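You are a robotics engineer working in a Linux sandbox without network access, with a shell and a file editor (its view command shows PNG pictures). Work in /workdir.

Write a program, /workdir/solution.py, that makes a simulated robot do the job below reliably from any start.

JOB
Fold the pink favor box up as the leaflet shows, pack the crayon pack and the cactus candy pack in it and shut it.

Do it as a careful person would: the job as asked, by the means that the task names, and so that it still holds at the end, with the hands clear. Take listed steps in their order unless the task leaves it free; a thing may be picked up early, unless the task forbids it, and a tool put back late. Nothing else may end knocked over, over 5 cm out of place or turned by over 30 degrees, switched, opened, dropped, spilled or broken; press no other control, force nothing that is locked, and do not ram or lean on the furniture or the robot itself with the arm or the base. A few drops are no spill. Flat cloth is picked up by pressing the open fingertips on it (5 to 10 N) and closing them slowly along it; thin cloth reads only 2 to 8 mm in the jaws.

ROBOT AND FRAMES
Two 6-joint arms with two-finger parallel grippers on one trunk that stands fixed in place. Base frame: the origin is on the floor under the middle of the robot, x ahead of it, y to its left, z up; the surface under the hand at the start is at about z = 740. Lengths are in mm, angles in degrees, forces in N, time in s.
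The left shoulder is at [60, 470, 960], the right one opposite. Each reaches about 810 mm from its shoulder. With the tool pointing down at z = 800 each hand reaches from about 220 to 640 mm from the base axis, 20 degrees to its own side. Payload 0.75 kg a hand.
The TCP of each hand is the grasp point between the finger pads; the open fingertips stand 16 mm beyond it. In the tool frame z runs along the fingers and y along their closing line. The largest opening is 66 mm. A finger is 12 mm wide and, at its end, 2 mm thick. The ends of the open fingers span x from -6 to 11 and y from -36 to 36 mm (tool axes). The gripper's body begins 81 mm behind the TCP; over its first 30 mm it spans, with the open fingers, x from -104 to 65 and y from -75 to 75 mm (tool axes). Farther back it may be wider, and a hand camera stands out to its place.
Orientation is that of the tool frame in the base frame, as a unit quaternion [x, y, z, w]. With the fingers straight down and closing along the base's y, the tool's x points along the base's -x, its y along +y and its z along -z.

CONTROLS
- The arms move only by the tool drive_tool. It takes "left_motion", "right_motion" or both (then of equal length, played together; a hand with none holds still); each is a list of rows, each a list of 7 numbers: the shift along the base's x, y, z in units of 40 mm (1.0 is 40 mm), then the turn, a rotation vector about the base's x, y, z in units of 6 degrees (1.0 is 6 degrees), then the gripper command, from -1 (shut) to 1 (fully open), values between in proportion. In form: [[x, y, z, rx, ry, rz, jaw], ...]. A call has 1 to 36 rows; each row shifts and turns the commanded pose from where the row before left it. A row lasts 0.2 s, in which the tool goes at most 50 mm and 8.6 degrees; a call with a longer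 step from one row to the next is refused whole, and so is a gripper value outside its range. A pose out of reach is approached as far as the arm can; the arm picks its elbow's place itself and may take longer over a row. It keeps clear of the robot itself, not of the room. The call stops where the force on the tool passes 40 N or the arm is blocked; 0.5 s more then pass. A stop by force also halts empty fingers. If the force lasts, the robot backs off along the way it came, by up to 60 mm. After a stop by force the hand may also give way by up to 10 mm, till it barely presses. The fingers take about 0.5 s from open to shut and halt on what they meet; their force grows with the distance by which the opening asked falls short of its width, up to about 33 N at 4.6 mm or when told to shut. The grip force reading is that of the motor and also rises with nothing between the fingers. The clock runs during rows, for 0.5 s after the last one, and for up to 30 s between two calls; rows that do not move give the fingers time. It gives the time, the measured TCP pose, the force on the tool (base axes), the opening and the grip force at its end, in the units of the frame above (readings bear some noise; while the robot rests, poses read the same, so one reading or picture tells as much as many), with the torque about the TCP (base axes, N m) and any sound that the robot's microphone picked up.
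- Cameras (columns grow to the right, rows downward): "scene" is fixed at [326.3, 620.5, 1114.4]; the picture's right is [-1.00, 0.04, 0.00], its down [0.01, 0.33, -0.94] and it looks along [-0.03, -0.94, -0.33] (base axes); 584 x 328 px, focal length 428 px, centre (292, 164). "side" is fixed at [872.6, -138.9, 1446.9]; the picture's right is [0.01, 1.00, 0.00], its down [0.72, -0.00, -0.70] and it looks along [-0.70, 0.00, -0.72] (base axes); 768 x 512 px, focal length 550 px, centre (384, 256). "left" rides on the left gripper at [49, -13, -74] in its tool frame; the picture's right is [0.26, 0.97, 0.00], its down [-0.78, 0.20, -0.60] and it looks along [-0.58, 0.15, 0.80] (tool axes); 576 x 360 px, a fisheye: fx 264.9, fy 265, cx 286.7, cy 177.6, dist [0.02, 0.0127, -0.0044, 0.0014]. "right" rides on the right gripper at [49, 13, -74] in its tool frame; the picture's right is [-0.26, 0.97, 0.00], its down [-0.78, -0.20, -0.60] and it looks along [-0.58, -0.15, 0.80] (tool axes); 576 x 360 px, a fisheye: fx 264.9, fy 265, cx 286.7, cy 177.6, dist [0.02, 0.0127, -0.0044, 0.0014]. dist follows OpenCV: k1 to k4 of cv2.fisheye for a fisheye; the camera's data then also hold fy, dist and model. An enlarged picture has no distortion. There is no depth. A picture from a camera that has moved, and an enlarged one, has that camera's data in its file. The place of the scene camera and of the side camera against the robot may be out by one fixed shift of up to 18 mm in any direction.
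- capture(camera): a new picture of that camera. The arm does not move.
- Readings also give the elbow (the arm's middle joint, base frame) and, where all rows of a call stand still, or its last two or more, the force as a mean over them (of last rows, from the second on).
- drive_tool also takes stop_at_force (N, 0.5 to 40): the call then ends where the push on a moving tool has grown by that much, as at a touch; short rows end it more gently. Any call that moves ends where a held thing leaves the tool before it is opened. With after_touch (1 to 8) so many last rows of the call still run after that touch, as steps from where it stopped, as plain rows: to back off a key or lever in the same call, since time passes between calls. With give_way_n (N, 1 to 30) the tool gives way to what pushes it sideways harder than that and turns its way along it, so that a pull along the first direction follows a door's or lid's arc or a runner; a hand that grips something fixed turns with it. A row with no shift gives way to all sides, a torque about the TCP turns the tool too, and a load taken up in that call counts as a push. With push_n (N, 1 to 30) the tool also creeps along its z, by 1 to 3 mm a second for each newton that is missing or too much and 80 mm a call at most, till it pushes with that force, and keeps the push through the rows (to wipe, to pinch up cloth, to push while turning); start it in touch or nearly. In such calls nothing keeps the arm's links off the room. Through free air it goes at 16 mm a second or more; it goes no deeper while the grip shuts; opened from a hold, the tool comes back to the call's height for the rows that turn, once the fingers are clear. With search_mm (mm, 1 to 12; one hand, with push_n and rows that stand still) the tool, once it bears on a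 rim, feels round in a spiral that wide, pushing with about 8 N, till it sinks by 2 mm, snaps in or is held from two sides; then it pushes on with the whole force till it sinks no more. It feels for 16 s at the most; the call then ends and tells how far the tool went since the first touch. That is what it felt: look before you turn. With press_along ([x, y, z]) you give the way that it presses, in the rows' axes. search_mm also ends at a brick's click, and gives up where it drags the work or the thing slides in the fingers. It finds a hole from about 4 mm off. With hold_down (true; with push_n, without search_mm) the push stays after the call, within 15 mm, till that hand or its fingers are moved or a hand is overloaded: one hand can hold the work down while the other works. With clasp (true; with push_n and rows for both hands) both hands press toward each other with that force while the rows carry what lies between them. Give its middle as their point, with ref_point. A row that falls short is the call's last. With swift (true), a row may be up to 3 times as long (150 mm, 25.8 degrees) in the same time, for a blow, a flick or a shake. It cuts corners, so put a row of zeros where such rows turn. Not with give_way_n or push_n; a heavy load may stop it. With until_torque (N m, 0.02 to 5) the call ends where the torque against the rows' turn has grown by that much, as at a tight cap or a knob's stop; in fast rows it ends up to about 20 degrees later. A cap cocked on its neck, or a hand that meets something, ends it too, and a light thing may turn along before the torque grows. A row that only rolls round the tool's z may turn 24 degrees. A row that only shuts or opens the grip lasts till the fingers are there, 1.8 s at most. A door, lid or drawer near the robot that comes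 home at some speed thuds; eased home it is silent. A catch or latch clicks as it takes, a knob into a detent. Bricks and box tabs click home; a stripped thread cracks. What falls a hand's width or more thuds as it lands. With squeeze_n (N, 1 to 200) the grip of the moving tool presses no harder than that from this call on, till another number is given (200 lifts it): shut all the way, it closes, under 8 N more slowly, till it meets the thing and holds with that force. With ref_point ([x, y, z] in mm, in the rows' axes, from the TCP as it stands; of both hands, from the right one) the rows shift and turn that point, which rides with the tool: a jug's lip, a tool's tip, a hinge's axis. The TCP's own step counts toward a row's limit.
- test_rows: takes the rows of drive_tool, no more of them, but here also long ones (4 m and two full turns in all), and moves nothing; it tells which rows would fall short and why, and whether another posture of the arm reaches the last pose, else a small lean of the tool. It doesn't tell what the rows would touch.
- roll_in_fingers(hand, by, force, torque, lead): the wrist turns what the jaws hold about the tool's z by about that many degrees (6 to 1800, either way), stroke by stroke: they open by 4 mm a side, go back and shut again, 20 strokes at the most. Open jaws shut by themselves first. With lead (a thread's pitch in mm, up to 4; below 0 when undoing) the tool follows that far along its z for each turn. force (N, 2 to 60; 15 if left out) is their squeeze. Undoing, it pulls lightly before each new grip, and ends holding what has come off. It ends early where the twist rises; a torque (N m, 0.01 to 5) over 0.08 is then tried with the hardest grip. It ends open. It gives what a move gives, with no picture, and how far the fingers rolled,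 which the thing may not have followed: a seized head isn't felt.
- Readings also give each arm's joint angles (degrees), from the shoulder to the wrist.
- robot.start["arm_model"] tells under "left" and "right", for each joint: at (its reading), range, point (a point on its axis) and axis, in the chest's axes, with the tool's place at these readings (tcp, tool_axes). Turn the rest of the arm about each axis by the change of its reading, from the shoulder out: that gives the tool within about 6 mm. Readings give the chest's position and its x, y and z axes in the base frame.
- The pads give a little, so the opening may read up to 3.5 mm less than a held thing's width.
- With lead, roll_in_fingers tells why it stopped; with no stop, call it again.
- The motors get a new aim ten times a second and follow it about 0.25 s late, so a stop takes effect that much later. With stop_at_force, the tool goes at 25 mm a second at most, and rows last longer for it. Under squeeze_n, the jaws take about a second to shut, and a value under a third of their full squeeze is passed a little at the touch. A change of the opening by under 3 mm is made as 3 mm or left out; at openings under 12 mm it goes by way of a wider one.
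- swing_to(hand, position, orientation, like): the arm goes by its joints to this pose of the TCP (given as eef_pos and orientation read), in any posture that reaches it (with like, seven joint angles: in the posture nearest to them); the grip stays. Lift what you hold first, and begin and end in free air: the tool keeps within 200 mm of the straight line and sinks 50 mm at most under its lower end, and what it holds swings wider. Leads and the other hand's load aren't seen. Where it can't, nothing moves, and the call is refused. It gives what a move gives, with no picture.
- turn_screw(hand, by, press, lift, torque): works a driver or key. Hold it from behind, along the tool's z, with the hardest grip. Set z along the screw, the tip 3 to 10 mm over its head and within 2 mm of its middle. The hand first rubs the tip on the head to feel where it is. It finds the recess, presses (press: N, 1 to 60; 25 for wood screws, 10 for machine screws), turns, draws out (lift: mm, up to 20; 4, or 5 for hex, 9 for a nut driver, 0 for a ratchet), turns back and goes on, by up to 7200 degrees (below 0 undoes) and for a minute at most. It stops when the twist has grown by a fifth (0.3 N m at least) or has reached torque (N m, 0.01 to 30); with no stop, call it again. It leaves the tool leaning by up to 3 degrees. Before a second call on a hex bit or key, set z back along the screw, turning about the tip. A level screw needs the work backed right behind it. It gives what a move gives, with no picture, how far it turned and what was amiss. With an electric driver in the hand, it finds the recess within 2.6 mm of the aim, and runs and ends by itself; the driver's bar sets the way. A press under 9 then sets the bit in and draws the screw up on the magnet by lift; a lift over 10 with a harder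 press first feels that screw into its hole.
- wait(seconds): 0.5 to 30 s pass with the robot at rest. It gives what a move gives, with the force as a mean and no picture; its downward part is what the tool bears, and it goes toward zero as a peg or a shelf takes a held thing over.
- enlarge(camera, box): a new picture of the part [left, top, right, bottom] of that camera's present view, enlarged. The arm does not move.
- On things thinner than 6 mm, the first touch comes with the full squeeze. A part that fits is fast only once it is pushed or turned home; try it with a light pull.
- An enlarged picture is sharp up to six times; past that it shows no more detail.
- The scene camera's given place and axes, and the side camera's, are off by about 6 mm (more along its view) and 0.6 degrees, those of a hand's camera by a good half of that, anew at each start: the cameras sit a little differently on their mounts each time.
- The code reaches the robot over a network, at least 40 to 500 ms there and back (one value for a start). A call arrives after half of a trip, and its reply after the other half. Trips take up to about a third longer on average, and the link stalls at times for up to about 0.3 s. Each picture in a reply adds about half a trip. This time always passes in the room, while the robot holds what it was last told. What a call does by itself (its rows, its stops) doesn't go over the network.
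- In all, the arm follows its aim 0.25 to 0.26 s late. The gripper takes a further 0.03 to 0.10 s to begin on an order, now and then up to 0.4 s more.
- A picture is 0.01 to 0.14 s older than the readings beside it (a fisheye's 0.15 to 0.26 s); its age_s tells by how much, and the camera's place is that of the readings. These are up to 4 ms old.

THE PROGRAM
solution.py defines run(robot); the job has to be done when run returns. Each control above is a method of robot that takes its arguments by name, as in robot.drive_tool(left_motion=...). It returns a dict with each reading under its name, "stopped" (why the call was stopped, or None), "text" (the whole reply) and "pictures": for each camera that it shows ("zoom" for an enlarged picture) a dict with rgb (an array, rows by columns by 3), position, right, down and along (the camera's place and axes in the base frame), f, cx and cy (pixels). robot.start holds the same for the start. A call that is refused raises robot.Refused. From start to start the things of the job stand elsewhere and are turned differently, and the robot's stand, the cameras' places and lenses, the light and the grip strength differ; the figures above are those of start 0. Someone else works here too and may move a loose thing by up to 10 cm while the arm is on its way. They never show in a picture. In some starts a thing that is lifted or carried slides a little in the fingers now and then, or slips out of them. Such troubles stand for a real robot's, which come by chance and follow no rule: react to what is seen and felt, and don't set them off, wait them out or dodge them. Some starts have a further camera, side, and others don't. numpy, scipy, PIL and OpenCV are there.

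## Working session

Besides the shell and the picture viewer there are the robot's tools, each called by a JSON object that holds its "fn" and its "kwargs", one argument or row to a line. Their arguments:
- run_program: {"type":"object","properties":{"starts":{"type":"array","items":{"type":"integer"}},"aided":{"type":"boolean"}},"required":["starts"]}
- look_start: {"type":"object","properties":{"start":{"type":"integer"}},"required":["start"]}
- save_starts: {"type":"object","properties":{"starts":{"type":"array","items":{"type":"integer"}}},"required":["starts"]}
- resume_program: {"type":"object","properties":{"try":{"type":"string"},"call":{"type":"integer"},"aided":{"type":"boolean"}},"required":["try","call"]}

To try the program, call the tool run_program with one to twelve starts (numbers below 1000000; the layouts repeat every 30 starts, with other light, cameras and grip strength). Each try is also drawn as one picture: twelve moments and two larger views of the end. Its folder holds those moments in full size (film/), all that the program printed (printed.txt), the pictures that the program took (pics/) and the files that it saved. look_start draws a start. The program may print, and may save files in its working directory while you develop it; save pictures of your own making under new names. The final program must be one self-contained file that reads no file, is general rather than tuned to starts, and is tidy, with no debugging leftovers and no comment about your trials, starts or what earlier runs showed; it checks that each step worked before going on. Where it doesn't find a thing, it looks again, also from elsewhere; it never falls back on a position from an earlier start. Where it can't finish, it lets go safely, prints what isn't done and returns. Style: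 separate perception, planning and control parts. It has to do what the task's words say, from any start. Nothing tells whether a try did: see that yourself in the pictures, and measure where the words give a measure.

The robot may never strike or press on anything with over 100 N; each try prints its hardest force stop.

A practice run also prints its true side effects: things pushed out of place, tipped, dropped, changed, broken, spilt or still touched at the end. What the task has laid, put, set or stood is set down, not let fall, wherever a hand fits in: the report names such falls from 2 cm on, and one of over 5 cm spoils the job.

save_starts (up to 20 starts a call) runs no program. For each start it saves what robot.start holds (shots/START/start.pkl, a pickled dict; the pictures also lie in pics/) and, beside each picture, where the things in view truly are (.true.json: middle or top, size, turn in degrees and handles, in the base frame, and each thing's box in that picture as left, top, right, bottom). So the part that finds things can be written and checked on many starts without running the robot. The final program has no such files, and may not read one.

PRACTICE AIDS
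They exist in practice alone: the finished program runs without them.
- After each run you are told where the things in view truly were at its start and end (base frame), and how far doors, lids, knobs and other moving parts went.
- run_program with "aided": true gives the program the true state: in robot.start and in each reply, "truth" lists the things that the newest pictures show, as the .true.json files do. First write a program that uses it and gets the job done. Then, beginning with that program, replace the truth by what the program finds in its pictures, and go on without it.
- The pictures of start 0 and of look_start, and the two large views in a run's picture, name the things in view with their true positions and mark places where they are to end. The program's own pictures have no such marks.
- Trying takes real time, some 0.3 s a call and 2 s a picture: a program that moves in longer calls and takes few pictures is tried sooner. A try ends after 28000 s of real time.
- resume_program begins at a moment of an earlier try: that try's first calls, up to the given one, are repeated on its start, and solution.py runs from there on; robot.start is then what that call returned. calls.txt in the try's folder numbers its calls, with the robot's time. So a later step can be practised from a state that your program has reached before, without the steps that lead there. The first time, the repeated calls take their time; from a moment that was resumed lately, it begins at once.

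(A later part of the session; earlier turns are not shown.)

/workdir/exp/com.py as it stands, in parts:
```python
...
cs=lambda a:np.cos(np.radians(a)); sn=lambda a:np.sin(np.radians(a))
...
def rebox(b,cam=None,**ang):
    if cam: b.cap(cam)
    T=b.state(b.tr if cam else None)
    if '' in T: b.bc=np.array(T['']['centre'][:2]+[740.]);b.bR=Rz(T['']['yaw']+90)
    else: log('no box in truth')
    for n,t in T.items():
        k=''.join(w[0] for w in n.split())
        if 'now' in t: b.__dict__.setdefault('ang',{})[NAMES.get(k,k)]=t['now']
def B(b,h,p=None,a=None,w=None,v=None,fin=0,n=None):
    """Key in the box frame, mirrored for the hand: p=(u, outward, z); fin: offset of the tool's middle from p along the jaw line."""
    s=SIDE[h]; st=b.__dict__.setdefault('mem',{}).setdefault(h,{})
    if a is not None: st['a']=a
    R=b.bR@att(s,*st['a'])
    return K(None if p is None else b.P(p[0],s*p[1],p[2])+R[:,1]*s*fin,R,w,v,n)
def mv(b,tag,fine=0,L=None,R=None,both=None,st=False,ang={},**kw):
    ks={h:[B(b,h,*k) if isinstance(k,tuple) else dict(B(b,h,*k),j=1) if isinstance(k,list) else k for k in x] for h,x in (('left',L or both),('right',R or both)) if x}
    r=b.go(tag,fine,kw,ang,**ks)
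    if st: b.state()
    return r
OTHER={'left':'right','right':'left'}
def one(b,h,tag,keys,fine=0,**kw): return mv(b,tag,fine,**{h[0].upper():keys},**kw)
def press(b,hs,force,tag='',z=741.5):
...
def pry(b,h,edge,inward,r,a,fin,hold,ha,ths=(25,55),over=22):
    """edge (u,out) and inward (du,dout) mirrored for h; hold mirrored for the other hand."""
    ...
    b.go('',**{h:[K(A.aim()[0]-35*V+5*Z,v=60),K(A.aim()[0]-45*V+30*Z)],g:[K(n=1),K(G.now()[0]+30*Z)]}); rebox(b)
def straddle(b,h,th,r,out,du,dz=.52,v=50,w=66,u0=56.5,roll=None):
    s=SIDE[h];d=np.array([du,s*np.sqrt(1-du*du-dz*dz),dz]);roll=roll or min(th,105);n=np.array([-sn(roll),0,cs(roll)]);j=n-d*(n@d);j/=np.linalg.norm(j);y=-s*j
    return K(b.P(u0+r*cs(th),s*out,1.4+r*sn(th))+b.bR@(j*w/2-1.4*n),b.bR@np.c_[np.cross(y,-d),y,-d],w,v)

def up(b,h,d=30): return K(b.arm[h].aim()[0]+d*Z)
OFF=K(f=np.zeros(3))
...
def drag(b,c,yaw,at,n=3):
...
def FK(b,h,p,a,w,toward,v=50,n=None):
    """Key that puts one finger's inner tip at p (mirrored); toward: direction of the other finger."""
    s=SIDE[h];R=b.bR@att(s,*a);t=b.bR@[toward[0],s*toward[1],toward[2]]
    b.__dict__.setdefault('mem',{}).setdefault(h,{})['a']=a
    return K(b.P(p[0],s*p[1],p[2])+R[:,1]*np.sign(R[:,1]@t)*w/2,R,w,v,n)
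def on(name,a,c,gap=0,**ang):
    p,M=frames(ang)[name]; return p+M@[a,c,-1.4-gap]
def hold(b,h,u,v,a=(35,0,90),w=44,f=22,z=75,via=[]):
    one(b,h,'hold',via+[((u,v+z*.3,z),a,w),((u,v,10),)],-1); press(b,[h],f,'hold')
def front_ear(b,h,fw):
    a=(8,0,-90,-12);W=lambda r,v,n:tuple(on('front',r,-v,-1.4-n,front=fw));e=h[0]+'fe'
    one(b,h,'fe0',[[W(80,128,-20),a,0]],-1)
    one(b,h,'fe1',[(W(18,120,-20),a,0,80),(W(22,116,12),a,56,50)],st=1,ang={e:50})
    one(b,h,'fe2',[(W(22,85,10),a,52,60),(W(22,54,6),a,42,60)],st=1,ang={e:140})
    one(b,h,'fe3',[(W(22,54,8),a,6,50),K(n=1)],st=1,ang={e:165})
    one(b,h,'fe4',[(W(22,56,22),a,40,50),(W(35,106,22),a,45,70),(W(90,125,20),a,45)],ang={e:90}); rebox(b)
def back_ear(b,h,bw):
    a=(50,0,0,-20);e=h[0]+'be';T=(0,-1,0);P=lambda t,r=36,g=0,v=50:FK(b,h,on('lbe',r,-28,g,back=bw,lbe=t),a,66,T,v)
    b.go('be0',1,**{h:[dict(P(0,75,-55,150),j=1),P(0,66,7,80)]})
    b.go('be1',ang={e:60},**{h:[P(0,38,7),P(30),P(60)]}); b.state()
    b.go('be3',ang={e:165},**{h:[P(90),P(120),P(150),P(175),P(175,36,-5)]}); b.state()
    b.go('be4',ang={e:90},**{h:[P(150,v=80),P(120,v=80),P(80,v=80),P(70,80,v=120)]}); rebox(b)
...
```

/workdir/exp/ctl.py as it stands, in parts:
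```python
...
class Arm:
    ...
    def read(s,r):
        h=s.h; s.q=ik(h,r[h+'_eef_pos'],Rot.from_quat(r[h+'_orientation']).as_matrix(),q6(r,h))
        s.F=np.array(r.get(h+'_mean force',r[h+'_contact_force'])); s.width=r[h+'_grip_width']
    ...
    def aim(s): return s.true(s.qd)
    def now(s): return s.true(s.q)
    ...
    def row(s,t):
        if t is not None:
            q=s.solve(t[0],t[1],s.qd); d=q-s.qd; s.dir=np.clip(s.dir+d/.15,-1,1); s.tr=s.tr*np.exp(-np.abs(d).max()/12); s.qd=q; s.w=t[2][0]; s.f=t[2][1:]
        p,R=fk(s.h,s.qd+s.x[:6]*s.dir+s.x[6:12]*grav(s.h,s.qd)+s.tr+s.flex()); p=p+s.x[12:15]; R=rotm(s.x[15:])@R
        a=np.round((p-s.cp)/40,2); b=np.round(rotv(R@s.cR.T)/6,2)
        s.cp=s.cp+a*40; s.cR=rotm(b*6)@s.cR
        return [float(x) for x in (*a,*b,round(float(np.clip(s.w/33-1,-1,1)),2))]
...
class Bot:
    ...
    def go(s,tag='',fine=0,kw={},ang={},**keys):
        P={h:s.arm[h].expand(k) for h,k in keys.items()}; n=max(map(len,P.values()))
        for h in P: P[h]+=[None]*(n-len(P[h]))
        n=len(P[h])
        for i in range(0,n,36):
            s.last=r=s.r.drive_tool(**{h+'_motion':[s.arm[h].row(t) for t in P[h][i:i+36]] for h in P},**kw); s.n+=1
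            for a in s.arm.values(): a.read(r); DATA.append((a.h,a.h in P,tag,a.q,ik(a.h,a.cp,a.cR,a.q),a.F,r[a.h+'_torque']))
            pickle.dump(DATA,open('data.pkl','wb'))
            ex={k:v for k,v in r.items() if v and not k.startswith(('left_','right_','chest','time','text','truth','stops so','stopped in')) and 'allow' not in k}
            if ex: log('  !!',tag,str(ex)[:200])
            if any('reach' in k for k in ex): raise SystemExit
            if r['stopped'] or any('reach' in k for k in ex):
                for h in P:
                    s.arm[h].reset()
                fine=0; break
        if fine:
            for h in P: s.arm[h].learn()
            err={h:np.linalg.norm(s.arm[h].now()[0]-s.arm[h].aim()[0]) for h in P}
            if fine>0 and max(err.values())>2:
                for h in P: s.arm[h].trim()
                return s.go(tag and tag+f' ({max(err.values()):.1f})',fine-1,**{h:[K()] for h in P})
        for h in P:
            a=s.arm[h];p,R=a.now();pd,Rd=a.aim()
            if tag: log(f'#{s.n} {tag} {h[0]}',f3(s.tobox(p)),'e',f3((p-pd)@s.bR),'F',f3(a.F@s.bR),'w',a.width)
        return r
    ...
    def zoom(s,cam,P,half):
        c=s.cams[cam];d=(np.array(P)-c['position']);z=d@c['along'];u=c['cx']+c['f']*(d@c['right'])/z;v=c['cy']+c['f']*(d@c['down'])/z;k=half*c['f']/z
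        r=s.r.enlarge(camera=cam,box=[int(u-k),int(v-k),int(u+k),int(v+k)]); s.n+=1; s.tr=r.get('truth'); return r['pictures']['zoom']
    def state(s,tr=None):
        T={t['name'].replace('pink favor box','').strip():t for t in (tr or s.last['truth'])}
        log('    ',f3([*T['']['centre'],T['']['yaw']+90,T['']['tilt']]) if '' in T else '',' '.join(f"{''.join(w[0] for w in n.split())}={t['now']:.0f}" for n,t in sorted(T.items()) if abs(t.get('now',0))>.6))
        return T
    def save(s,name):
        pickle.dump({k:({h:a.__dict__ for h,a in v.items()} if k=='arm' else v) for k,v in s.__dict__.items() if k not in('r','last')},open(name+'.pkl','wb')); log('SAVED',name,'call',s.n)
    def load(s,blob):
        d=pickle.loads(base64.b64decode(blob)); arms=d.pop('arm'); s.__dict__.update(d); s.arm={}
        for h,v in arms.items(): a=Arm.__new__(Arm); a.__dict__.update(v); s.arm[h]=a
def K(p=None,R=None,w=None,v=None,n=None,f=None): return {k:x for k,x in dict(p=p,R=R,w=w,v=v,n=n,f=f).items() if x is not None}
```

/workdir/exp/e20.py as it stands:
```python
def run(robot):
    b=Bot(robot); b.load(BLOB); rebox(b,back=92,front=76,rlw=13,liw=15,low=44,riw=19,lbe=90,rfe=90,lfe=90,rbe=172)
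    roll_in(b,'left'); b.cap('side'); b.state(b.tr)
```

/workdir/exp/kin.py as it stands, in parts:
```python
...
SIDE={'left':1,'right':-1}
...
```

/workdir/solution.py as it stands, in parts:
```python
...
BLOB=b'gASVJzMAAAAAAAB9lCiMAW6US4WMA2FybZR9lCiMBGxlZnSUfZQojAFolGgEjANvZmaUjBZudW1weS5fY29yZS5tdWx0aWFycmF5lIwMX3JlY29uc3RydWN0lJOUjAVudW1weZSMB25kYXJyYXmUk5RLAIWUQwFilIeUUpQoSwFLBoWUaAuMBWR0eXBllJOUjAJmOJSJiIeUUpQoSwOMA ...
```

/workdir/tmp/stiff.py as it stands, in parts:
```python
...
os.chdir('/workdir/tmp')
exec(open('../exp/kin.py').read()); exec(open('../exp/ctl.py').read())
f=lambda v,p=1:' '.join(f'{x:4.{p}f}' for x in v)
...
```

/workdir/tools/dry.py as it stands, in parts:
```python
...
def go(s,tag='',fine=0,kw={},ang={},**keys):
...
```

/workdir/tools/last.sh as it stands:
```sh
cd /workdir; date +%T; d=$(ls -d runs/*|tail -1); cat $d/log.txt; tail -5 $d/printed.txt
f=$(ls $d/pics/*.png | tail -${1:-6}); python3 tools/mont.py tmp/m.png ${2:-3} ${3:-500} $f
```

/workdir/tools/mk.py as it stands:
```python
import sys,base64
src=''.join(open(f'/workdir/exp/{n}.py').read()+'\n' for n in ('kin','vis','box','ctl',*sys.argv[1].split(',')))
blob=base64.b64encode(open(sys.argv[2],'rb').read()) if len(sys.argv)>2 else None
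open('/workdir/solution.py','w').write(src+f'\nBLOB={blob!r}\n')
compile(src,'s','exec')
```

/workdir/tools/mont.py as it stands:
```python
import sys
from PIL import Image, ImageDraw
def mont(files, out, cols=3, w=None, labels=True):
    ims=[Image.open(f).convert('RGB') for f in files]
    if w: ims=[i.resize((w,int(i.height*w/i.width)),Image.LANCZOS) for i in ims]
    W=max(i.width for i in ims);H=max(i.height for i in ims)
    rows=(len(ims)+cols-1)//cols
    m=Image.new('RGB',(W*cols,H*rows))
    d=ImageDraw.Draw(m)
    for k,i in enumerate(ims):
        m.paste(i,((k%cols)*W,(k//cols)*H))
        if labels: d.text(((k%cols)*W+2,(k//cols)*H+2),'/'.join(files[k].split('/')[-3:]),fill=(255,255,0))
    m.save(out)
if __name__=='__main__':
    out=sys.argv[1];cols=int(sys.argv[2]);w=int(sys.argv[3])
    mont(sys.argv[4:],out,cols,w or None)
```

```bash
cd /workdir; cat runs/030_start19/log.txt runs/031_start19/log.txt; cat exp/kin.py
```

```text
     308,-13,742,0,0 liw=13 lwt=2 riw=19 rlw=15
#50 ready (5.8) (5.3) l -70,-25,-1 e -1,5,-13 F 5,-15,-4 w 65.8
#50 ready (5.8) (5.3) r 172,-113,31 e -0,1,-2 F -1,0,-5 w 65.8
#51 hold l -68,-32,-4 e 1,-1,12 F -7,18,22 w 66.1
     311,-19,742,0,0 riw=19 rlw=15
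#52 under r 171,-46,36 e 1,-2,-2 F -7,-7,4 w 66.1
     311,-19,745,1,4 bw=2 fw=4 low=1 rlw=27 row=1
#53 crease r 129,-49,115 e 2,-0,-4 F 10,5,-6 w 66.1
     308,-19,761,1,20 bw=8 fw=20 low=3 l=4 riw=19 rlw=17 row=3
#54 crease r 49,-59,200 e 4,1,-1 F 10,6,-5 w 66.1
     292,-19,785,0,49 bw=8 fw=49 low=3 l=4 riw=19 rlw=17 row=3
#56 lower r 150,-44,64 e -3,1,-2 F -11,-5,4 w 65.8
     310,-20,754,0,13 fw=13 low=3 l=1 rlw=17 row=3
#57 rehold l -33,10,14 e -1,0,-1 F 0,-2,4 w 38.9
     310,-19,755,0,12 fw=16 low=1 lwt=2 l=1 rlw=17 row=1
#58 hold l -27,5,2 e 4,-5,15 F -6,12,18 w 38.6
#59 arc r 105,-57,85 e 6,-3,-4 F 14,4,-8 w 66.1
     316,-25,742,2,1 bw=40 fw=16 low=1 lwt=2 l=7 rlw=17
#60 arc r 27,-64,54 e 9,0,5 F 6,1,4 w 66.1
     315,-25,742,1,0 bw=97 fw=16 low=1 l=-4 riw=19 rlw=16
#61 rel r 85,-61,64 e -2,0,-1 F -11,-4,4 w 65.8
#62 out l -21,120,60 e -1,0,-0 F 6,-7,-5 w 38.9
#62 out r 2,-167,83 e 2,3,3 F 7,4,-5 w 65.8
     314,-25,741,0,0 fw=16 liw=13 lwt=2 riw=19 rlw=16
#64 dp l -4,117,-2 e -4,2,3 F -6,10,14 w 0.0
#64 dp r -3,-116,-0 e -3,-1,3 F -9,-11,16 w 0.0
#65 dp l -4,116,-2 e -4,1,6 F -8,11,22 w 0.0
#65 dp r -3,-116,-0 e -3,-1,5 F -8,-11,20 w 0.0
#66 drag l -0,117,37 e -0,2,-3 F -1,-0,-7 w 0.0
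#66 drag r -1,-116,37 e -1,-1,-3 F -2,-2,-8 w 0.0
     369,-5,742,-1,0 bw=40 liw=13 lwt=2 riw=19 rlw=16
SAVED far call 66
#68 over (3.3) l -79,21,14 e 2,-5,0 F 4,-9,-3 w 66.1
#68 over (3.3) r 25,-44,8 e -0,-0,-2 F -7,-7,4 w 43.5
     369,-5,741,-1,0 bw=40 fw=16 lwt=2 riw=19 rlw=16
#69 hold r 31,-36,7 e 6,8,22 F -10,-13,24 w 43.8
#70 lift l -60,23,21 e 1,-3,0 F -0,0,-5 w 66.1
     378,5,741,-2,0 bw=40 fw=17 lwt=2 riw=19 rlw=16
#71 lift l -49,25,33 e 1,-1,-3 F 1,-3,-5 w 66.1
     378,5,741,-2,0 bw=40 fw=17 lwt=2 riw=19 rlw=16
#72 hook l -34,28,47 e 1,1,-2 F 6,-10,-5 w 51.9
     378,5,741,-2,0 bw=40 fw=17 lwt=2 riw=19 rlw=16
#73 hook l -16,29,39 e 0,2,-0 F -7,7,2 w 34.8
     379,5,741,-2,0 bw=40 fw=17 lwt=2 riw=19 rlw=16
#74 hook l -2,29,19 e 0,2,-1 F -7,6,4 w 30.7
     379,5,741,-2,0 bw=40 fw=17 lwt=2 riw=19 rlw=16
#75 hook l 1,29,9 e 1,2,-0 F -7,7,4 w 30.7
     379,5,741,-2,0 bw=40 fw=17 lwt=2 riw=19 rlw=16
#77 back l -52,58,81 e 1,1,-2 F 6,-9,-6 w 45.2
     379,6,741,-2,0 bw=40 fw=17 lwt=2 riw=19 rlw=16
SAVED front call 77
     369,-5,742,-1,0 bw=40 liw=13 lwt=2 riw=19 rlw=16
#67 over l -84,27,46 e 0,1,0 F -5,11,2 w 64.1
#67 over r 23,-46,11 e -2,-2,-1 F -7,-7,4 w 44.4
#68 hold r 26,-44,6 e 1,-0,1 F 1,-2,24 w 44.4
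     369,-5,741,-1,0 bw=40 fw=16 lwt=2 riw=19 rlw=16
#70 down (2.5) l -80,25,12 e 2,-1,1 F -3,8,2 w 64.1
#71 lift l -70,20,14 e -8,-6,2 F -10,9,4 w 64.7
     369,-4,741,-1,0 bw=40 fw=32 lwt=2 riw=19 rlw=16
#72 lift l -64,22,19 e -6,-4,-2 F -5,2,-7 w 64.7
     369,-4,741,-1,0 bw=40 fw=41 lwt=2 riw=19 rlw=16
#73 lift l -51,24,30 e -5,-2,-5 F -4,0,-9 w 64.4
     370,-4,741,-1,0 bw=40 fw=58 lwt=2 riw=19 rlw=16
#74 hook l -42,27,42 e -7,0,-7 F 2,-11,-7 w 50.5
     370,-4,741,-1,0 bw=40 fw=81 lwt=2 riw=19 rlw=16
#75 hook l -22,27,39 e -6,0,-1 F -11,8,3 w 36.5
     370,-4,741,-1,0 bw=40 fw=117 lwt=2 riw=19 rlw=16
#76 hook l -8,24,29 e -5,-3,9 F -16,16,18 w 30.2
     372,-5,741,-2,0 bw=40 fw=139 lfe=-9 lwt=2 rfe=-9 riw=19 rlw=16
#77 hook l -5,20,27 e -5,-7,19 F -20,17,24 w 30.2
     374,-6,741,-4,0 bw=40 fw=141 lfe=-12 lwt=2 rfe=-12 riw=19 rlw=16
#79 back l -53,58,82 e 0,2,-2 F 5,-9,-5 w 44.9
     375,-6,741,-4,0 bw=40 fw=78 lfe=-1 lwt=2 rfe=-1 riw=19 rlw=16
SAVED front call 79
import numpy as np
from scipy.spatial.transform import Rotation as Rot
SIDE={'left':1,'right':-1}
def Rx(a): c,s=np.cos(np.radians(a)),np.sin(np.radians(a)); return np.array([[1,0,0],[0,c,-s],[0,s,c]])
def Ry(a): c,s=np.cos(np.radians(a)),np.sin(np.radians(a)); return np.array([[c,0,s],[0,1,0],[-s,0,c]])
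def Rz(a): c,s=np.cos(np.radians(a)),np.sin(np.radians(a)); return np.array([[c,-s,0],[s,c,0],[0,0,1]])
UP=np.array([60,0,300.]); FORE=300.; HAND=199.7
def fk(h,q,full=False):
    s=-SIDE[h]
    p0=np.array([60,470*SIDE[h],960.])
    R1=Rz(s*q[0]); R2=R1@Ry(q[1]); pe=p0+R2@UP
    R3=R2@Ry(q[2]); pw=pe+R3[:,2]*FORE
    R4=R3@Rz(s*q[3]); R5=R4@Ry(q[4]); R6=R5@Rz(s*q[5]); p=pw+R6[:,2]*HAND
    if full:
        ax=np.array([[0,0,s],R1[:,1],R1[:,1],s*R3[:,2],R4[:,1],s*R5[:,2]]); pts=np.array([p0,p0,pe,pw,pw,pw])
        return p,R6,ax,pts
    return p,R6
def jac(h,q):
    p,R,ax,pts=fk(h,q,True)
    return np.vstack([np.cross(ax,p-pts).T/1000,ax.T])
def ik(h,p,R,like):
    s=-SIDE[h]
    w=np.array(p)-R[:,2]*HAND-[60,470*SIDE[h],960.]
    a=np.degrees(np.arctan2(w[1],w[0])); r=np.hypot(w[0],w[1]); d=np.linalg.norm(w); L=np.linalg.norm(UP); o=np.degrees(np.arctan2(60,300))
    b=np.degrees(np.arccos(np.clip((L*L+d*d-FORE**2)/(2*L*d),-1,1)))
    e=np.degrees(np.arccos(np.clip((d*d-L*L-FORE**2)/(2*L*FORE),-1,1)))
    q1=np.degrees(np.arctan2(r,w[2]))-b-o; q2=e+o
    M=(Rz(a)@Ry(q1+q2)).T@R
    best=None
    for f in (1,-1):
        q4=f*np.degrees(np.arccos(np.clip(M[2,2],-1,1)))
        q3=np.degrees(np.arctan2(f*M[1,2],f*M[0,2])); q5=np.degrees(np.arctan2(f*M[2,1],-f*M[2,0]))
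        q=np.array([s*a,q1,q2,s*q3,q4,s*q5])
        if like[4]>500: return q
        if best is None or np.abs(q-like).sum()<np.abs(best-like).sum(): best=q
    return best
def q6(r,h): return np.delete(np.array(r[h+'_joint angles']),2)
```

```bash
cd /workdir; sed -n '/^def roll_in/,/^def run/p' runs/034_start19/solution.py; cat runs/034_start19/log.txt; sed -n 40,52p runs/015_start19/log.txt; sed -n '/^def press/,/^def pry/p' runs/015_start19/solution.py
```

```text
def roll_in(b,h):
    T=(0,1,0);c=h[0];G=lambda t,x:{c+'ow':t,c+'wt':x/2,c+'iw':x/2}
    def P(t,x,lean,w=None,a=36,g=0,v=45):
        p=on('liw',a,0,g,low=t,lwt=x/2,liw=x/2); return FK(b,h,p,(lean,0,180,-12),w or min(66,93-p[1]),T,v)
    b.go('r0',1,**{h:[dict(P(44,18,8,66,45,40,150),j=1),P(44,18,8,66,40,20,80)]})
    b.go('r1',ang=G(90,30),**{h:[P(60,20,14,66,38,4),P(80,25,16,66,38,3),P(92,40,18,66,38,2)]}); b.state()
    b.go('r2',ang=G(90,80),**{h:[P(92,65,10,66),P(90,90,0,66)]}); b.state()
    for x,w in ((110,54),(130,None),(155,None)):
        b.go(f'r{x}',ang=G(90,x),**{h:[P(90,x,-5,w)]}); b.state()
    b.zoom('scene',b.P(0,85*SIDE[h],40),90)
    one(b,h,'pinch',[((0,85,20),None,10,30),K(w=0),K(n=2)],st=1,ang=G(90,180))
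    b.zoom('scene',b.P(0,85*SIDE[h],40),90); b.save('pinched')
    one(b,h,'open',[((0,80,20),None,40,30)],st=1)

def run(robot):
     384,-4,741,-5,0 bw=92 liw=15 llw=-1 low=44 lwt=4 l=-2 rbe=172 rfe=91 riw=19 rlw=13
#135 r0 (2.5) l -1,204,65 e -1,2,-0 F 8,-4,-3 w 65.5
#136 r1 l 3,96,82 e 1,4,-2 F -8,10,3 w 65.2
     384,-4,741,-4,0 bw=92 lbe=90 lfe=91 liw=29 llw=-5 low=88 lwt=12 rbe=172 rfe=91 rlw=13
#137 r2 l 0,81,65 e 0,1,2 F -8,9,2 w 65.5
     384,-4,741,-4,0 bw=92 lbe=90 lfe=91 liw=66 llw=-3 low=88 lwt=17 rbe=172 rfe=91 rlw=13
#138 r110 l -0,77,54 e 0,2,3 F -8,10,4 w 53.6
     384,-4,741,-4,0 bw=92 lbe=90 lfe=91 liw=86 llw=-3 low=88 lwt=17 rbe=172 rfe=91 rlw=13
#139 r130 l 1,74,44 e 2,0,6 F -9,11,7 w 39.7
     384,-4,741,-4,0 bw=92 lbe=90 lfe=91 liw=106 llw=-3 low=86 lwt=12 rbe=172 rfe=91 rlw=13
#140 r155 l 1,77,33 e 1,-2,6 F 3,-4,7 w 28.1
     384,-4,741,-4,0 bw=92 lbe=90 lfe=90 liw=125 llw=-3 low=90 lwt=15 rbe=172 rfe=91 rlw=13
#142 pinch l 1,79,33 e 1,-6,13 F 0,-5,19 w 19.1
     384,-4,741,-4,0 bw=92 lbe=90 lfe=90 liw=125 llw=-3 low=90 lwt=25 rbe=172 rfe=91 rlw=13
SAVED pinched call 143
#144 open l -0,79,23 e -0,-1,3 F -8,7,5 w 38.6
     384,-4,741,-4,0 bw=92 lbe=90 lfe=90 liw=124 llw=-3 low=90 lwt=23 rbe=172 rfe=91 rlw=13
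     384,-4,741,-4,0 bw=92 lbe=90 lfe=90 liw=124 llw=-3 low=90 lwt=23 rbe=172 rfe=91 rlw=13
#42 in l 190,40,-1 e 12,2,17 F -11,15,17 w 66.1
#42 in r 179,-97,3 e 1,-7,-0 F -14,-16,5 w 66.1
     310,-11,742,-1,0 lwt=2 riw=19
#43 lift r 180,-96,10 e 2,-11,-13 F 1,-7,-5 w 66.1
     310,-11,742,-1,0 lwt=2 riw=19 rlw=8
#44 lift r 183,-86,32 e 5,-16,-9 F -14,-20,6 w 66.1
     312,-13,742,0,0 lwt=2 riw=19 rlw=39
     308,-13,742,0,0 lwt=2 riw=19 rlw=15
SAVED edges call 47
#48 ready l -1,135,21 e -1,-0,1 F -0,1,3 w 65.8
#48 ready r 176,-135,9 e -2,0,-1 F -9,-4,6 w 0.0
#49 hold l 1,130,4 e 1,-5,11 F -9,11,21 w 66.1
     312,-18,742,1,0 liw=13 rlw=15
def press(b,hs,force,tag=''):
    for i in range(4):
        ks={}
        for h in hs:
            a=b.arm[h];p=a.aim()[0];k=1.8*(430/np.hypot(p[0]-60,p[1]-470*SIDE[h]))**2.5
            have=min(max(a.now()[0][2]-p[2],0)*k*1.3,a.F[2]) if i else 0
            if have<force*.8 and np.linalg.norm(a.F)<28: ks[h]=[K(p-Z*((force-have)/k*.8+(0 if i else p[2]-742)),v=50)]
        if not ks: break
        b.go(tag,**ks)
def pry(b,h,edge,inward,r,a,fin,hold,ha,ths=(25,55),over=22):
```

```bash
cd /workdir; python3 - <<'E'
s=open('exp/com.py').read()
i=s.index('def pry(');j=s.index('def straddle(')
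s=s[:i]+'''def pry(b,h,edge,inward,r,a,fin,hold,ha,ths=(25,55),over=22):
    g=OTHER[h];e=np.array(edge)-6*np.array(inward);V=b.bR@[inward[0],SIDE[h]*inward[1],0];A,G=b.arm[h],b.arm[g]
    b.go('over',1,**{h:[dict(B(b,h,(*e,50),a,66,None,fin),j=1),B(b,h,(*e,10),fin=fin)],g:[dict(B(b,g,(*hold,50),ha,66),j=1),B(b,g,(*hold,12))]})
    press(b,[h],10,'touch'); press(b,[g],20,'hold')
    p=A.aim()[0];p[2]=A.now()[0][2]
    b.go('in',**{g:[K(G.aim()[0]-V*over,v=30)],h:[K(n=3),K(p+6*V,n=1,f=np.zeros(3))]}); b.state(); a0=0
    for th in ths:
        b.go('lift',**{h:[K(p+6*V+r*(V*(1-cs(t))+Z*sn(t)),v=25) for t in np.arange(a0,th+1,5)]}); b.state(); a0=th
    b.go('',**{h:[K(A.aim()[0]-35*V+5*Z,v=60),K(A.aim()[0]-45*V+30*Z)],g:[K(n=1),OFF,K(G.now()[0]+30*Z)]}); rebox(b)
'''+s[j:]
i=s.index('def roll_in(')
s=s[:i]+'''def creases(b):
    S=lambda *a,**k:straddle(b,'right',*a,**k)
    mv(b,'ready',2,L=[[(-40,20,60),(10,0,135),66],((-69,-30,40),(0,0,180)),((-69,-30,12),)],R=[[(172,140,40),(56,0,0),66,None,-33],((172,132,5),None,None,60,-33)]);press(b,['left'],22,'hold');rebox(b)
    mv(b,'under',R=[((172,90,5),None,None,40,-33),((170,62,10),None,None,40,-33)],st=1)
    b.go('crease',right=[S(t,222,60,du,u0=-56.5,v=90) for t,du in ((10,.1),(25,.2),(40,.3),(55,.35))]); b.state()
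    b.go('lower',right=[S(t,222,60,du,u0=-56.5,v=110) for t,du in ((40,.3),(25,.2),(10,.15))])
    mv(b,'rehold',-1,L=[OFF,up(b,'left',45),((-32,10,55),(20,0,110),40),((-32,10,15),(25,0,90))]); rebox(b,front=22); press(b,['left'],20,'hold')
    b.go('arc',right=[S(*k,v=70) for k in ((45,95,58,.35),(70,75,55,.4),(85,55,50,.4),(103,47,50,.4))],ang=dict(back=95)); b.state()
    b.go('rel',right=[S(70,55,62,.35,.4,v=80),S(38,65,64,.35,.42,v=80)],ang=dict(back=40))
    mv(b,'out',L=[OFF,up(b,'left',50),((-20,120,60),)],R=[S(38,70,160,.35,.42,v=100),((0,170,80),(25,0,40))]); rebox(b)
def front_hook(b):
    U=(1,0,0);a=(0,-10,-90);v0=26
    b.go('over',-1,left=[dict(FK(b,'left',(-100,60,60),a,66,U,150),j=1),FK(b,'left',(-117,v0,40),a,66,U,150)],right=[B(b,'right',(28,70,60),(37,0,90),36),B(b,'right',(28,44,12))])
    press(b,['right'],20,'hold'); rebox(b)
    b.go('down',1,left=[FK(b,'left',(-115,v0,6),a,66,U,100)])
    edge=lambda t:on('front',54.2,-v0,front=t)+[3.9+10,0,-12]
    b.go('lift',left=[FK(b,'left',edge(t),a,66,U,30) for t in (19,25,30,40,50)],ang=dict(front=50)); rebox(b)
    b.go('hook',left=[FK(b,'left',on('front',r,-v0,front=t),(min(25,(t-50)*.6),-10,-90),w,U) for t,r,w in ((73,43,60),(88,43,50),(105,44,40),(125,45,35),(145,45,30),(170,45,30))],ang=dict(front=146)); b.state()
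    b.go('back',left=[FK(b,'left',on('front',44,-v0,front=t),(25,-10,-90),45,U,v) for t,v in ((150,70),(120,70),(95,40),(70,30))]+[FK(b,'left',(-75,v0+30,80),(25,-10,-90),45,U,100)],ang=dict(front=82)); rebox(b)
def grip_back(b):
    S=lambda *a,**k:straddle(b,'right',*a,**k)
    b.go('in',-1,right=[dict(S(60,90,170,.4,.5,v=150),j=1),S(24,68,160,.4,.45,v=120),S(24,68,70,.4,.45,v=80)]); rebox(b)
    b.go('raise',right=[S(60,52,70,.45,.42),S(98,36,70,.45,.42)],ang=dict(back=88)); b.state()
    k=S(95,36,58,0,.42,w=6,roll=100);k['w']=0
    b.go('grip',right=[S(98,36,66,.3,.42,w=40),S(98,36,58,0,.42,w=30),k,K(n=2)],ang=dict(back=88,rbe=170)); b.state()
def roll_in(b,h):
    T=(0,1,0);c=h[0];G=lambda t,x,y:{c+'ow':t,c+'wt':x,c+'iw':y}
    def P(t,x,y,lean,w=None,a=34,g=0,v=45):
        p=on('liw',a,0,g,low=t,lwt=x,liw=y); return FK(b,h,p,(lean,0,180,-12),w or min(66,93-p[1]),T,v)
    b.go('r0',1,**{h:[dict(P(44,4,2,8,66,45,40,150),j=1),P(44,4,2,8,66,40,20,80)]})
    b.go('r1',ang=G(90,30,10),**{h:[P(60,5,5,14,66,38,4),P(80,8,8,16,66,32,3),P(92,30,10,18,66,28,2)]}); b.state()
    b.go('r2',ang=G(90,80,10),**{h:[P(92,55,10,10,66,28),P(90,80,10,0,66,30)]}); b.state()
    b.save('flat')
    for x,y,w in ((95,20,54),(95,45,None),(95,65,None)):
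        b.go(f'r{y}',ang=G(90,x,y),**{h:[P(90,x,y,-5,w)]}); b.state()
    b.zoom('scene',b.P(0,85*SIDE[h],40),90); b.state(b.tr)
    one(b,h,'pinch',[((0,85,20),None,10,30),K(w=0),K(n=2)],st=1,ang=G(90,90,90))
    b.zoom('scene',b.P(0,85*SIDE[h],40),90); b.state(b.tr); b.save('pinched')
    one(b,h,'open',[((0,80,20),None,40,30)],st=1)
'''
open('exp/com.py','w').write(s)
open('exp/e22.py','w').write('''def run(robot):
    b=Bot(robot); b.load(BLOB); rebox(b); H=(20,0,-90)
    pry(b,'right',(178,122.6),(0,-1),46,(10,0,0),-33,(178,60),(35,0,90)); rebox(b,rlw=16); b.save('wing')
    if b.ang['rlw']<8: return
    creases(b)
    drag(b,(378,0),0,((0,115),(0,-115))); rebox(b,front=16); b.save('far')
    front_hook(b); b.save('front')
    mv(b,'swap',L=[((-60,128,90),)],R=[OFF,((25,75,70),),((0,150,90),(25,0,90)),[(20,60,100),H,44]])
    hold(b,'right',20,15,H,z=90); rebox(b)
    front_ear(b,'left',76); back_ear(b,'left',b.ang['back'])
    mv(b,'swap',R=[OFF,((20,45,90),),((0,150,100),)],L=[[(20,70,100),H,44]])
    hold(b,'left',20,15,H,z=90); rebox(b)
    front_ear(b,'right',74)
    mv(b,'swap',L=[OFF,((20,20,25),)]); hold(b,'left',-25,10,H,24,z=25); rebox(b)
    back_ear(b,'right',b.ang['back']); b.save('ears')
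    grip_back(b)
    mv(b,'free',-1,L=[OFF,((-25,40,90),),((-25,170,100),)]); rebox(b)
    b.save('held'); g=b.arm['right'].aim()[0]
    a=(50,0,0);T=(0,-1,0);P=lambda t,r=95,v=60,u=30:FK(b,'left',(u,88.3+r*cs(t),max(5,1.4+r*sn(t))),a,66,T,v)
    b.go('s0',1,left=[dict(P(25,140,150),j=1),P(0,130,80)],right=[K(g+22*Z,v=40)]); rebox(b)
    b.zoom('side',b.P(0,100,20),150)
    b.go('s1',left=[P(0,92,40)]); b.state()
    b.go('s1',right=[K(g,v=40),K(f=-15*Z)]); b.state()
    b.go('s1',left=[P(15),P(30,u=20)],ang=dict(low=25)); rebox(b)
    a=(45,0,0,-20)
    b.go('s2',left=[P(50,u=15),P(70,u=15)],ang=dict(low=62)); b.state()
    a=(45,0,0,-45)
    b.go('s3',left=[P(90,u=15),P(100,u=15)],ang=dict(low=95)); b.state()
    b.go('s4',left=[P(80,v=90,u=15),P(55,v=90,u=15),P(45,150,120,u=15)],ang=dict(low=48)); rebox(b)
    b.save('side')
    roll_in(b,'left')
''')
E
python3 tools/mk.py com,e22 runs/015_start19/placed.pkl && python3 tools/dry.py
```

```text
ready l:71,47,72,2,60,-114 r:23,43,101,88,45,-46 l.d405/plate=-7 l.wrist/plate=7
hold l:71,48,72,2,58,-114 l.d405/plate=-18 l.wrist/plate=4
under r:31,46,92,88,40,-38 l.d405/plate=-18 l.wrist/plate=4 r.fing/rlw=-1
crease r:34,21,103,69,61,-75 l.d405/plate=-18 l.wrist/plate=4
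lower r:30,45,89,80,50,-47 l.d405/plate=-18 l.wrist/plate=4
rehold l:60,33,104,34,23,-63 l.d405/plate=-18 l.wrist/plate=4 l.rail/plate=8
hold l:60,35,104,36,22,-65 l.rail/plate=7
arc r:36,39,108,80,55,-140 r.rail/rlw=-1 r.wrist/rlw=-0 l.rail/lid=1 l.rail/llw=4 r.d405/tuck=5
rel r:30,44,97,82,62,-84 r.rail/rlw=3 r.wrist/rlw=6 l.rail/plate=7 l.rail/lid=8
out l:49,17,123,42,25,-81 r:43,9,131,42,24,-31 l.rail/plate=7
lift l:62,40,80,-9,54,154 l.fing/front=-1
hook l:51,38,96,23,21,119 l.fing/front=-1 r.fing/front=-0
back l:54,21,110,17,22,127 l.fing/front=-0
fe1 l:55,26,111,-9,28,149 l.fing/lfe=-1
fe2 l:60,33,98,-9,35,154 l.fing/lfe=-1
fe3 l:60,33,98,-9,35,153 l.fing/front=-1 l.fing/lfe=-1
fe4 l:55,16,112,-7,38,147 l.fing/front=-0
be3 l:39,41,99,105,26,-68 l.fing/lbe=-1 l.fing/back=-1
be4 l:36,23,119,107,29,-72 l.fing/lbe=-1
fe1 r:55,26,112,-9,25,151 r.fing/rfe=-1
fe2 r:61,33,99,-9,32,156 r.fing/rfe=-1
fe3 r:60,33,99,-9,32,155 r.fing/rfe=-1 r.fing/front=-0
fe4 r:56,15,114,-7,35,149 r.fing/front=1
hold l:52,42,86,22,36,124 l.fing/front=1
be0 r:27,36,113,106,33,-78 l.fing/front=1
be1 r:35,31,113,108,28,-73 l.fing/front=1
be3 r:39,41,100,105,24,-66 r.fing/rbe=-1 r.fing/back=-1 l.fing/front=1
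be4 r:36,23,120,107,27,-70 r.fing/rbe=-1 l.fing/front=1
in r:25,63,57,67,75,-52 r.rail/rlw=2 l.fing/front=1
raise r:26,53,83,71,71,-131 r.rail/rlw=3 l.rail/lid=8 l.fing/front=1
grip r:30,46,101,102,49,-155 r.fing/rbe=-1 r.fing/rlw=-1 r.fing/back=-1 r.fing/lid=-1 l.rail/lid=8
free l:37,14,115,26,40,106 r.fing/rlw=-1 r.fing/back=-1 r.fing/lid=-1 r.fing/rbe=0 l.rail/lid=8
s0 l:17,33,118,83,46,-56 r:30,43,102,101,49,-152 r.fing/rlw=-1 r.fing/lid=-1 r.fing/back=-1 r.fing/rbe=0 r.rail/rlw=8
s1 l:22,35,115,86,44,-53 r.fing/lid=-1 r.fing/rlw=-1 r.fing/back=-1 r.rail/rlw=8
s1 r:30,46,101,102,49,-155 r.fing/rlw=-1 r.fing/back=-1 r.fing/lid=-1 r.fing/rbe=0 r.rail/rlw=8
s1 l:24,27,117,82,43,-45 r.fing/rlw=-1 r.fing/back=-1 l.fing/liw=-1 r.fing/lid=-1 r.fing/rbe=0
s2 l:38,18,121,98,22,-61 l.fing/liw=-1 r.fing/rlw=-1 r.fing/back=-1 r.fing/lid=-1 r.fing/rbe=0
s3 l:52,22,124,177,25,-146 l.J4=1 l.fing/liw=-1 r.fing/rlw=-1 r.fing/back=-1 r.fing/lid=-1
s4 l:35,11,143,152,34,-134 l.J4=3 r.fing/rlw=-1 r.fing/back=-1 r.fing/lid=-1 r.fing/rbe=0
r0 l:40,18,119,-1,28,-142 r.fing/rlw=-1 r.fing/back=-1 r.fing/lid=-1 r.fing/rbe=0 l.fing/liw=1
r1 l:47,24,105,9,29,-144 r.fing/rlw=-1 r.fing/back=-1 r.fing/lid=-1 r.fing/rbe=0 l.fing/liw=1
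r2 l:54,33,89,-11,50,-122 r.fing/rlw=-1 r.fing/back=-1 r.fing/lid=-1 r.fing/rbe=0
r20 l:56,38,83,-14,56,-119 r.fing/rlw=-1 r.fing/back=-1 r.fing/lid=-1 r.fing/rbe=0
r45 l:56,40,83,-14,55,-118 r.fing/rlw=-1 r.fing/back=-1 r.fing/lid=-1 r.fing/rbe=0
r65 l:56,40,84,-14,53,-118 r.fing/rlw=-1 r.fing/back=-1 r.fing/lid=-1 r.fing/rbe=0
pinch l:55,40,85,-14,52,-118 l.fing/liw=-1 l.fing/lwt=-1 r.fing/rlw=-1 r.fing/back=-1 l.fing/low=-1
open l:56,41,84,-14,53,-118 r.fing/rlw=-1 r.fing/back=-1 l.fing/low=-1 r.fing/lid=-1 r.fing/rbe=0
```

```bash
cd /workdir; sed -i 's/^    pry(b,.right.,(178/    drag(b,(316,-15),0,((0,115),(0,-115)))\n&/' exp/e22.py; python3 tools/mk.py com,e22 runs/015_start19/placed.pkl; head -5 exp/e22.py
```

```text
def run(robot):
    b=Bot(robot); b.load(BLOB); rebox(b); H=(20,0,-90)
    drag(b,(316,-15),0,((0,115),(0,-115)))
    pry(b,'right',(178,122.6),(0,-1),46,(10,0,0),-33,(178,60),(35,0,90)); rebox(b,rlw=16); b.save('wing')
    if b.ang['rlw']<8: return
```

{"fn": "resume_program", "kwargs": {
  "try": "015_start19",
  "call": 20,
  "aided": true
}}

```text
start 19: the program crashed; ended at 86 s after 22 calls; force stops 0; side effects: favor box front is still touched; favor box right dust is still touched; picture: runs/037_start19/film.png
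truly, at the start (base frame, mm): pink favor box middle [346.0, -62.0, 741.0], turned -110.0 degrees; crayon pack middle [344.0, 274.0, 749.0], turned 87.0 degrees; pink favor box inside top [349.0, -63.0, 743.0], turned -110.0 degrees; cactus candy pack middle [588.0, -273.0, 750.0], turned 172.0 degrees; pink favor box left inner wall middle [408.0, 104.0, 741.0], turned to 0.0 degrees (shut 90.0, open 0.0); pink favor box left wall top middle [397.0, 76.0, 741.0], turned to 0.0 degrees (shut 90.0, open 0.0); pink favor box left outer wall middle [386.0, 47.0, 741.0], turned to -0.0 degrees (shut 90.0, open 0.0); pink favor box left front ear middle [307.0, 70.0, 741.0], turned to -0.0 degrees (shut 90.0, open 0.0); pink favor box left back ear middle [462.0, 12.0, 741.0], turned to 0.0 degrees (shut 90.0, open 0.0); pink favor box right outer wall middle [305.0, -170.0, 741.0], turned to -0.0 degrees (shut 90.0, open 0.0); pink favor box right wall top middle [294.0, -199.0, 741.0], turned to 0.0 degrees (shut 90.0, open 0.0); pink favor box right back ear middle [385.0, -194.0, 741.0], turned to 0.0 degrees (shut 90.0, open 0.0); pink favor box right inner wall middle [284.0, -228.0, 741.0], turned to 0.0 degrees (shut 90.0, open 0.0); pink favor box right front ear middle [230.0, -136.0, 741.0], turned to -0.0 degrees (shut 90.0, open 0.0); pink favor box back wall middle [425.0, -91.0, 741.0], turned to -0.0 degrees (shut 90.0, open 0.0); pink favor box front wall middle [267.0, -32.0, 741.0], turned to 0.0 degrees (shut 90.0, open 0.0)
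truly, at the end (base frame, mm): pink favor box middle [315.0, -28.0, 755.0], turned -88.0 degrees; crayon pack middle [344.0, 274.0, 749.0], turned 87.0 degrees; pink favor box inside top [318.0, -28.0, 757.0], turned -88.0 degrees; cactus candy pack middle [588.0, -273.0, 750.0], turned 172.0 degrees; pink favor box front wall middle [233.0, -31.0, 742.0], turned to 13.6 degrees (shut 90.0, open 0.0); pink favor box right lid wing middle [479.0, -120.0, 799.0], turned to 11.5 degrees (shut 90.0, open 0.0); pink favor box lid middle [476.0, -24.0, 795.0], turned to 0.8 degrees (shut 90.0, open 0.0); pink favor box right front ear middle [237.0, -140.0, 742.0], turned to 0.1 degrees (shut 90.0, open 0.0); pink favor box right back ear middle [398.0, -136.0, 774.0], turned to 0.2 degrees (shut 90.0, open 0.0); pink favor box tuck flap middle [552.0, -22.0, 815.0], turned to 0.1 degrees (shut 90.0, open 0.0); pink favor box back wall middle [396.0, -26.0, 775.0], turned to 0.3 degrees (shut 90.0, open 0.0); pink favor box right outer wall middle [318.0, -144.0, 756.0], turned to 3.0 degrees (shut 90.0, open 0.0); pink favor box right wall top middle [318.0, -175.0, 758.0], turned to 0.2 degrees (shut 90.0, open 0.0); pink favor box left front ear middle [230.0, 79.0, 742.0], turned to -0.0 degrees (shut 90.0, open 0.0); pink favor box left outer wall middle [311.0, 88.0, 756.0], turned to 2.6 degrees (shut 90.0, open 0.0); pink favor box left lid wing middle [474.0, 73.0, 795.0], turned to 0.2 degrees (shut 90.0, open 0.0)
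truly, parts that move: pink favor box left inner wall turns from 90 (shut) to 0 (open) degrees: 0 at the start, 0 to 0 on the way, -0 at the end; pink favor box left wall top turns from 90 (shut) to 0 (open) degrees: 0 at the start, 0 to 0.2 on the way, 0.2 at the end; pink favor box left outer wall turns from 90 (shut) to 0 (open) degrees: -0 at the start, -0 to 2.6 on the way, 2.6 at the end; pink favor box left front ear turns from 90 (shut) to 0 (open) degrees: -0 at the start, -0.1 to -0 on the way, -0 at the end; pink favor box left back ear turns from 90 (shut) to 0 (open) degrees: 0 at the start, 0 to 0.2 on the way, 0.2 at the end; pink favor box right outer wall turns from 90 (shut) to 0 (open) degrees: -0 at the start, -0 to 6 on the way, 3 at the end; pink favor box right wall top turns from 90 (shut) to 0 (open) degrees: 0 at the start, 0 to 0.2 on the way, 0.2 at the end; pink favor box right back ear turns from 90 (shut) to 0 (open) degrees: 0 at the start, 0 to 0.2 on the way, 0.2 at the end
Traceback (most recent call last):
  File "solution.py", line 351, in run
    creases(b)
    ~~~~~~~^^^
  File "solution.py", line 312, in creases
    mv(b,'rehold',-1,L=[OFF,up(b,'left',45),((-32,10,55),(20,0,110),40),((-32,10,15),(25,0,90))]); rebox(b,front=22); press(b,['left'],20,'hold')
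    ~~^^^^^^^^^^^^^^^^^^^^^^^^^^^^^^^^^^^^^^^^^^^^^^^^^^^^^^^^^^^^^^^^^^^^^^^^^^^^^^^^^^^^^^^^^^^
  File "solution.py", line 243, in mv
    r=b.go(tag,fine,kw,ang,**ks)
  File "solution.py", line 186, in go
    s.last=r=s.r.drive_tool(**{h+'_motion':[s.arm[h].row(t) for t in P[h][i:i+36]] for h in P},**kw); s.n+=1
             ~~~~~~~~~~~~~~^^^^^^^^^^^^^^^^^^^^^^^^^^^^^^^^^^^^^^^^^^^^^^^^^^^^^^^^^^^^^^^^^^^^^^^^^
Refused: row 3 steps farther than a row can; nothing moved
```

```bash
sh /workdir/tools/last.sh 3 3 560 | grep -v '^#.*\(swap\|hold\|fe0\|be0\|dp\|fe4\|be4\)'
```

```text
16:26:08
     295,-1,742,-2,0 
#23 drag l 0,118,36 e 0,3,-4 F 0,0,-6 w 0.0
#23 drag r -2,-116,37 e -2,-1,-3 F -2,-2,-7 w 0.0
     313,-11,742,-1,0 
#25 over (5.0) r 176,-97,11 e -2,-1,-5 F -12,-9,3 w 65.8
#25 over (5.0) l 179,60,11 e 1,-0,-1 F 1,-1,-2 w 65.8
#26 touch r 177,-97,3 e -1,-1,-4 F -2,-1,13 w 65.5
#27 touch r 177,-97,3 e -1,-1,-0 F 3,4,17 w 65.5
#30 in l 181,54,-2 e 3,16,-0 F -15,21,30 w 66.1
#30 in r 178,-97,3 e -0,-7,-0 F -16,-16,11 w 66.1
     316,-16,742,-1,0 
#31 lift r 180,-97,10 e 1,-11,-12 F -1,-8,-6 w 66.1
     317,-18,742,-1,0 rlw=9
#32 lift r 177,-71,36 e -1,-1,-5 F -14,-11,1 w 65.8
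     318,-20,742,0,0 rlw=9
     318,-29,742,0,0 rlw=9
     318,-29,742,0,0 rlw=9
SAVED wing call 33
#36 ready (4.3) (12.5) l -71,-25,-3 e -2,5,-15 F 6,-19,-5 w 65.8
#36 ready (4.3) (12.5) r 173,-113,32 e 1,0,-1 F -2,0,-5 w 65.8
     318,-29,742,0,0 rlw=9
#39 under r 171,-45,36 e 1,-1,-1 F -10,-7,5 w 66.1
     315,-28,746,2,5 bw=2 fw=5 low=1 rlw=20 row=1
#40 crease r 48,-60,198 e 3,0,-3 F 11,6,-5 w 66.1
     296,-29,784,2,49 bw=8 fw=49 low=3 l=3 rlw=11 row=6
#41 lower r 152,-44,64 e -1,1,-2 F -11,-4,4 w 65.8
           ~~~~~~~~~~~~^^
Refused: row 3 steps farther than a row can; nothing movedls: cannot access 'runs/037_start19/pics/*.png': No such file or directory
Traceback (most recent call last):
  File "/workdir/tools/mont.py", line 16, in <module>
    mont(sys.argv[4:],out,cols,w or None)
    ~~~~^^^^^^^^^^^^^^^^^^^^^^^^^^^^^^^^^
  File "/workdir/tools/mont.py", line 6, in mont
    W=max(i.width for i in ims);H=max(i.height for i in ims)
ValueError: max() iterable argument is empty
```

```bash
cd /workdir; python3 - <<'E'
s=open('exp/ctl.py').read()
s=s.replace('''        n=len(P[h])
        for i in range(0,n,36):
            s.last=r=s.r.drive_tool(**{h+'_motion':[s.arm[h].row(t) for t in P[h][i:i+36]] for h in P},**kw); s.n+=1
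''','''        rows={h:[] for h in P}
        for i in range(n):
            x={h:np.array(s.arm[h].row(P[h][i])) for h in P}
            m=int(max(max(np.linalg.norm(r[:3])/1.2,np.linalg.norm(r[3:6])/1.39) for r in x.values()))+1
            for h,r in x.items(): rows[h]+=[[*map(float,np.round(np.round(r[:6]*(k+1)/m,2)-np.round(r[:6]*k/m,2),2)),float(r[6])] for k in range(m)]
        n=len(rows[h])
        for i in range(0,n,36):
            s.last=r=s.r.drive_tool(**{h+'_motion':rows[h][i:i+36] for h in P},**kw); s.n+=1
''')
open('exp/ctl.py','w').write(s)
s=open('exp/e22.py').read().split('\n')
del s[2:5]
open('exp/e23.py','w').write('\n'.join(s))
E
sed -i 's/^f=.*/f=$(ls $d\/pics\/*.png 2>\/dev\/null| tail -${1:-6}); [ -n "$f" ] \&\& python3 tools\/mont.py tmp\/m.png ${2:-3} ${3:-500} $f/' tools/last.sh
python3 tools/mk.py com,e23 runs/037_start19/wing.pkl; head -4 exp/e23.py
```

```text
def run(robot):
    b=Bot(robot); b.load(BLOB); rebox(b); H=(20,0,-90)
    creases(b)
    drag(b,(378,0),0,((0,115),(0,-115))); rebox(b,front=16); b.save('far')
```

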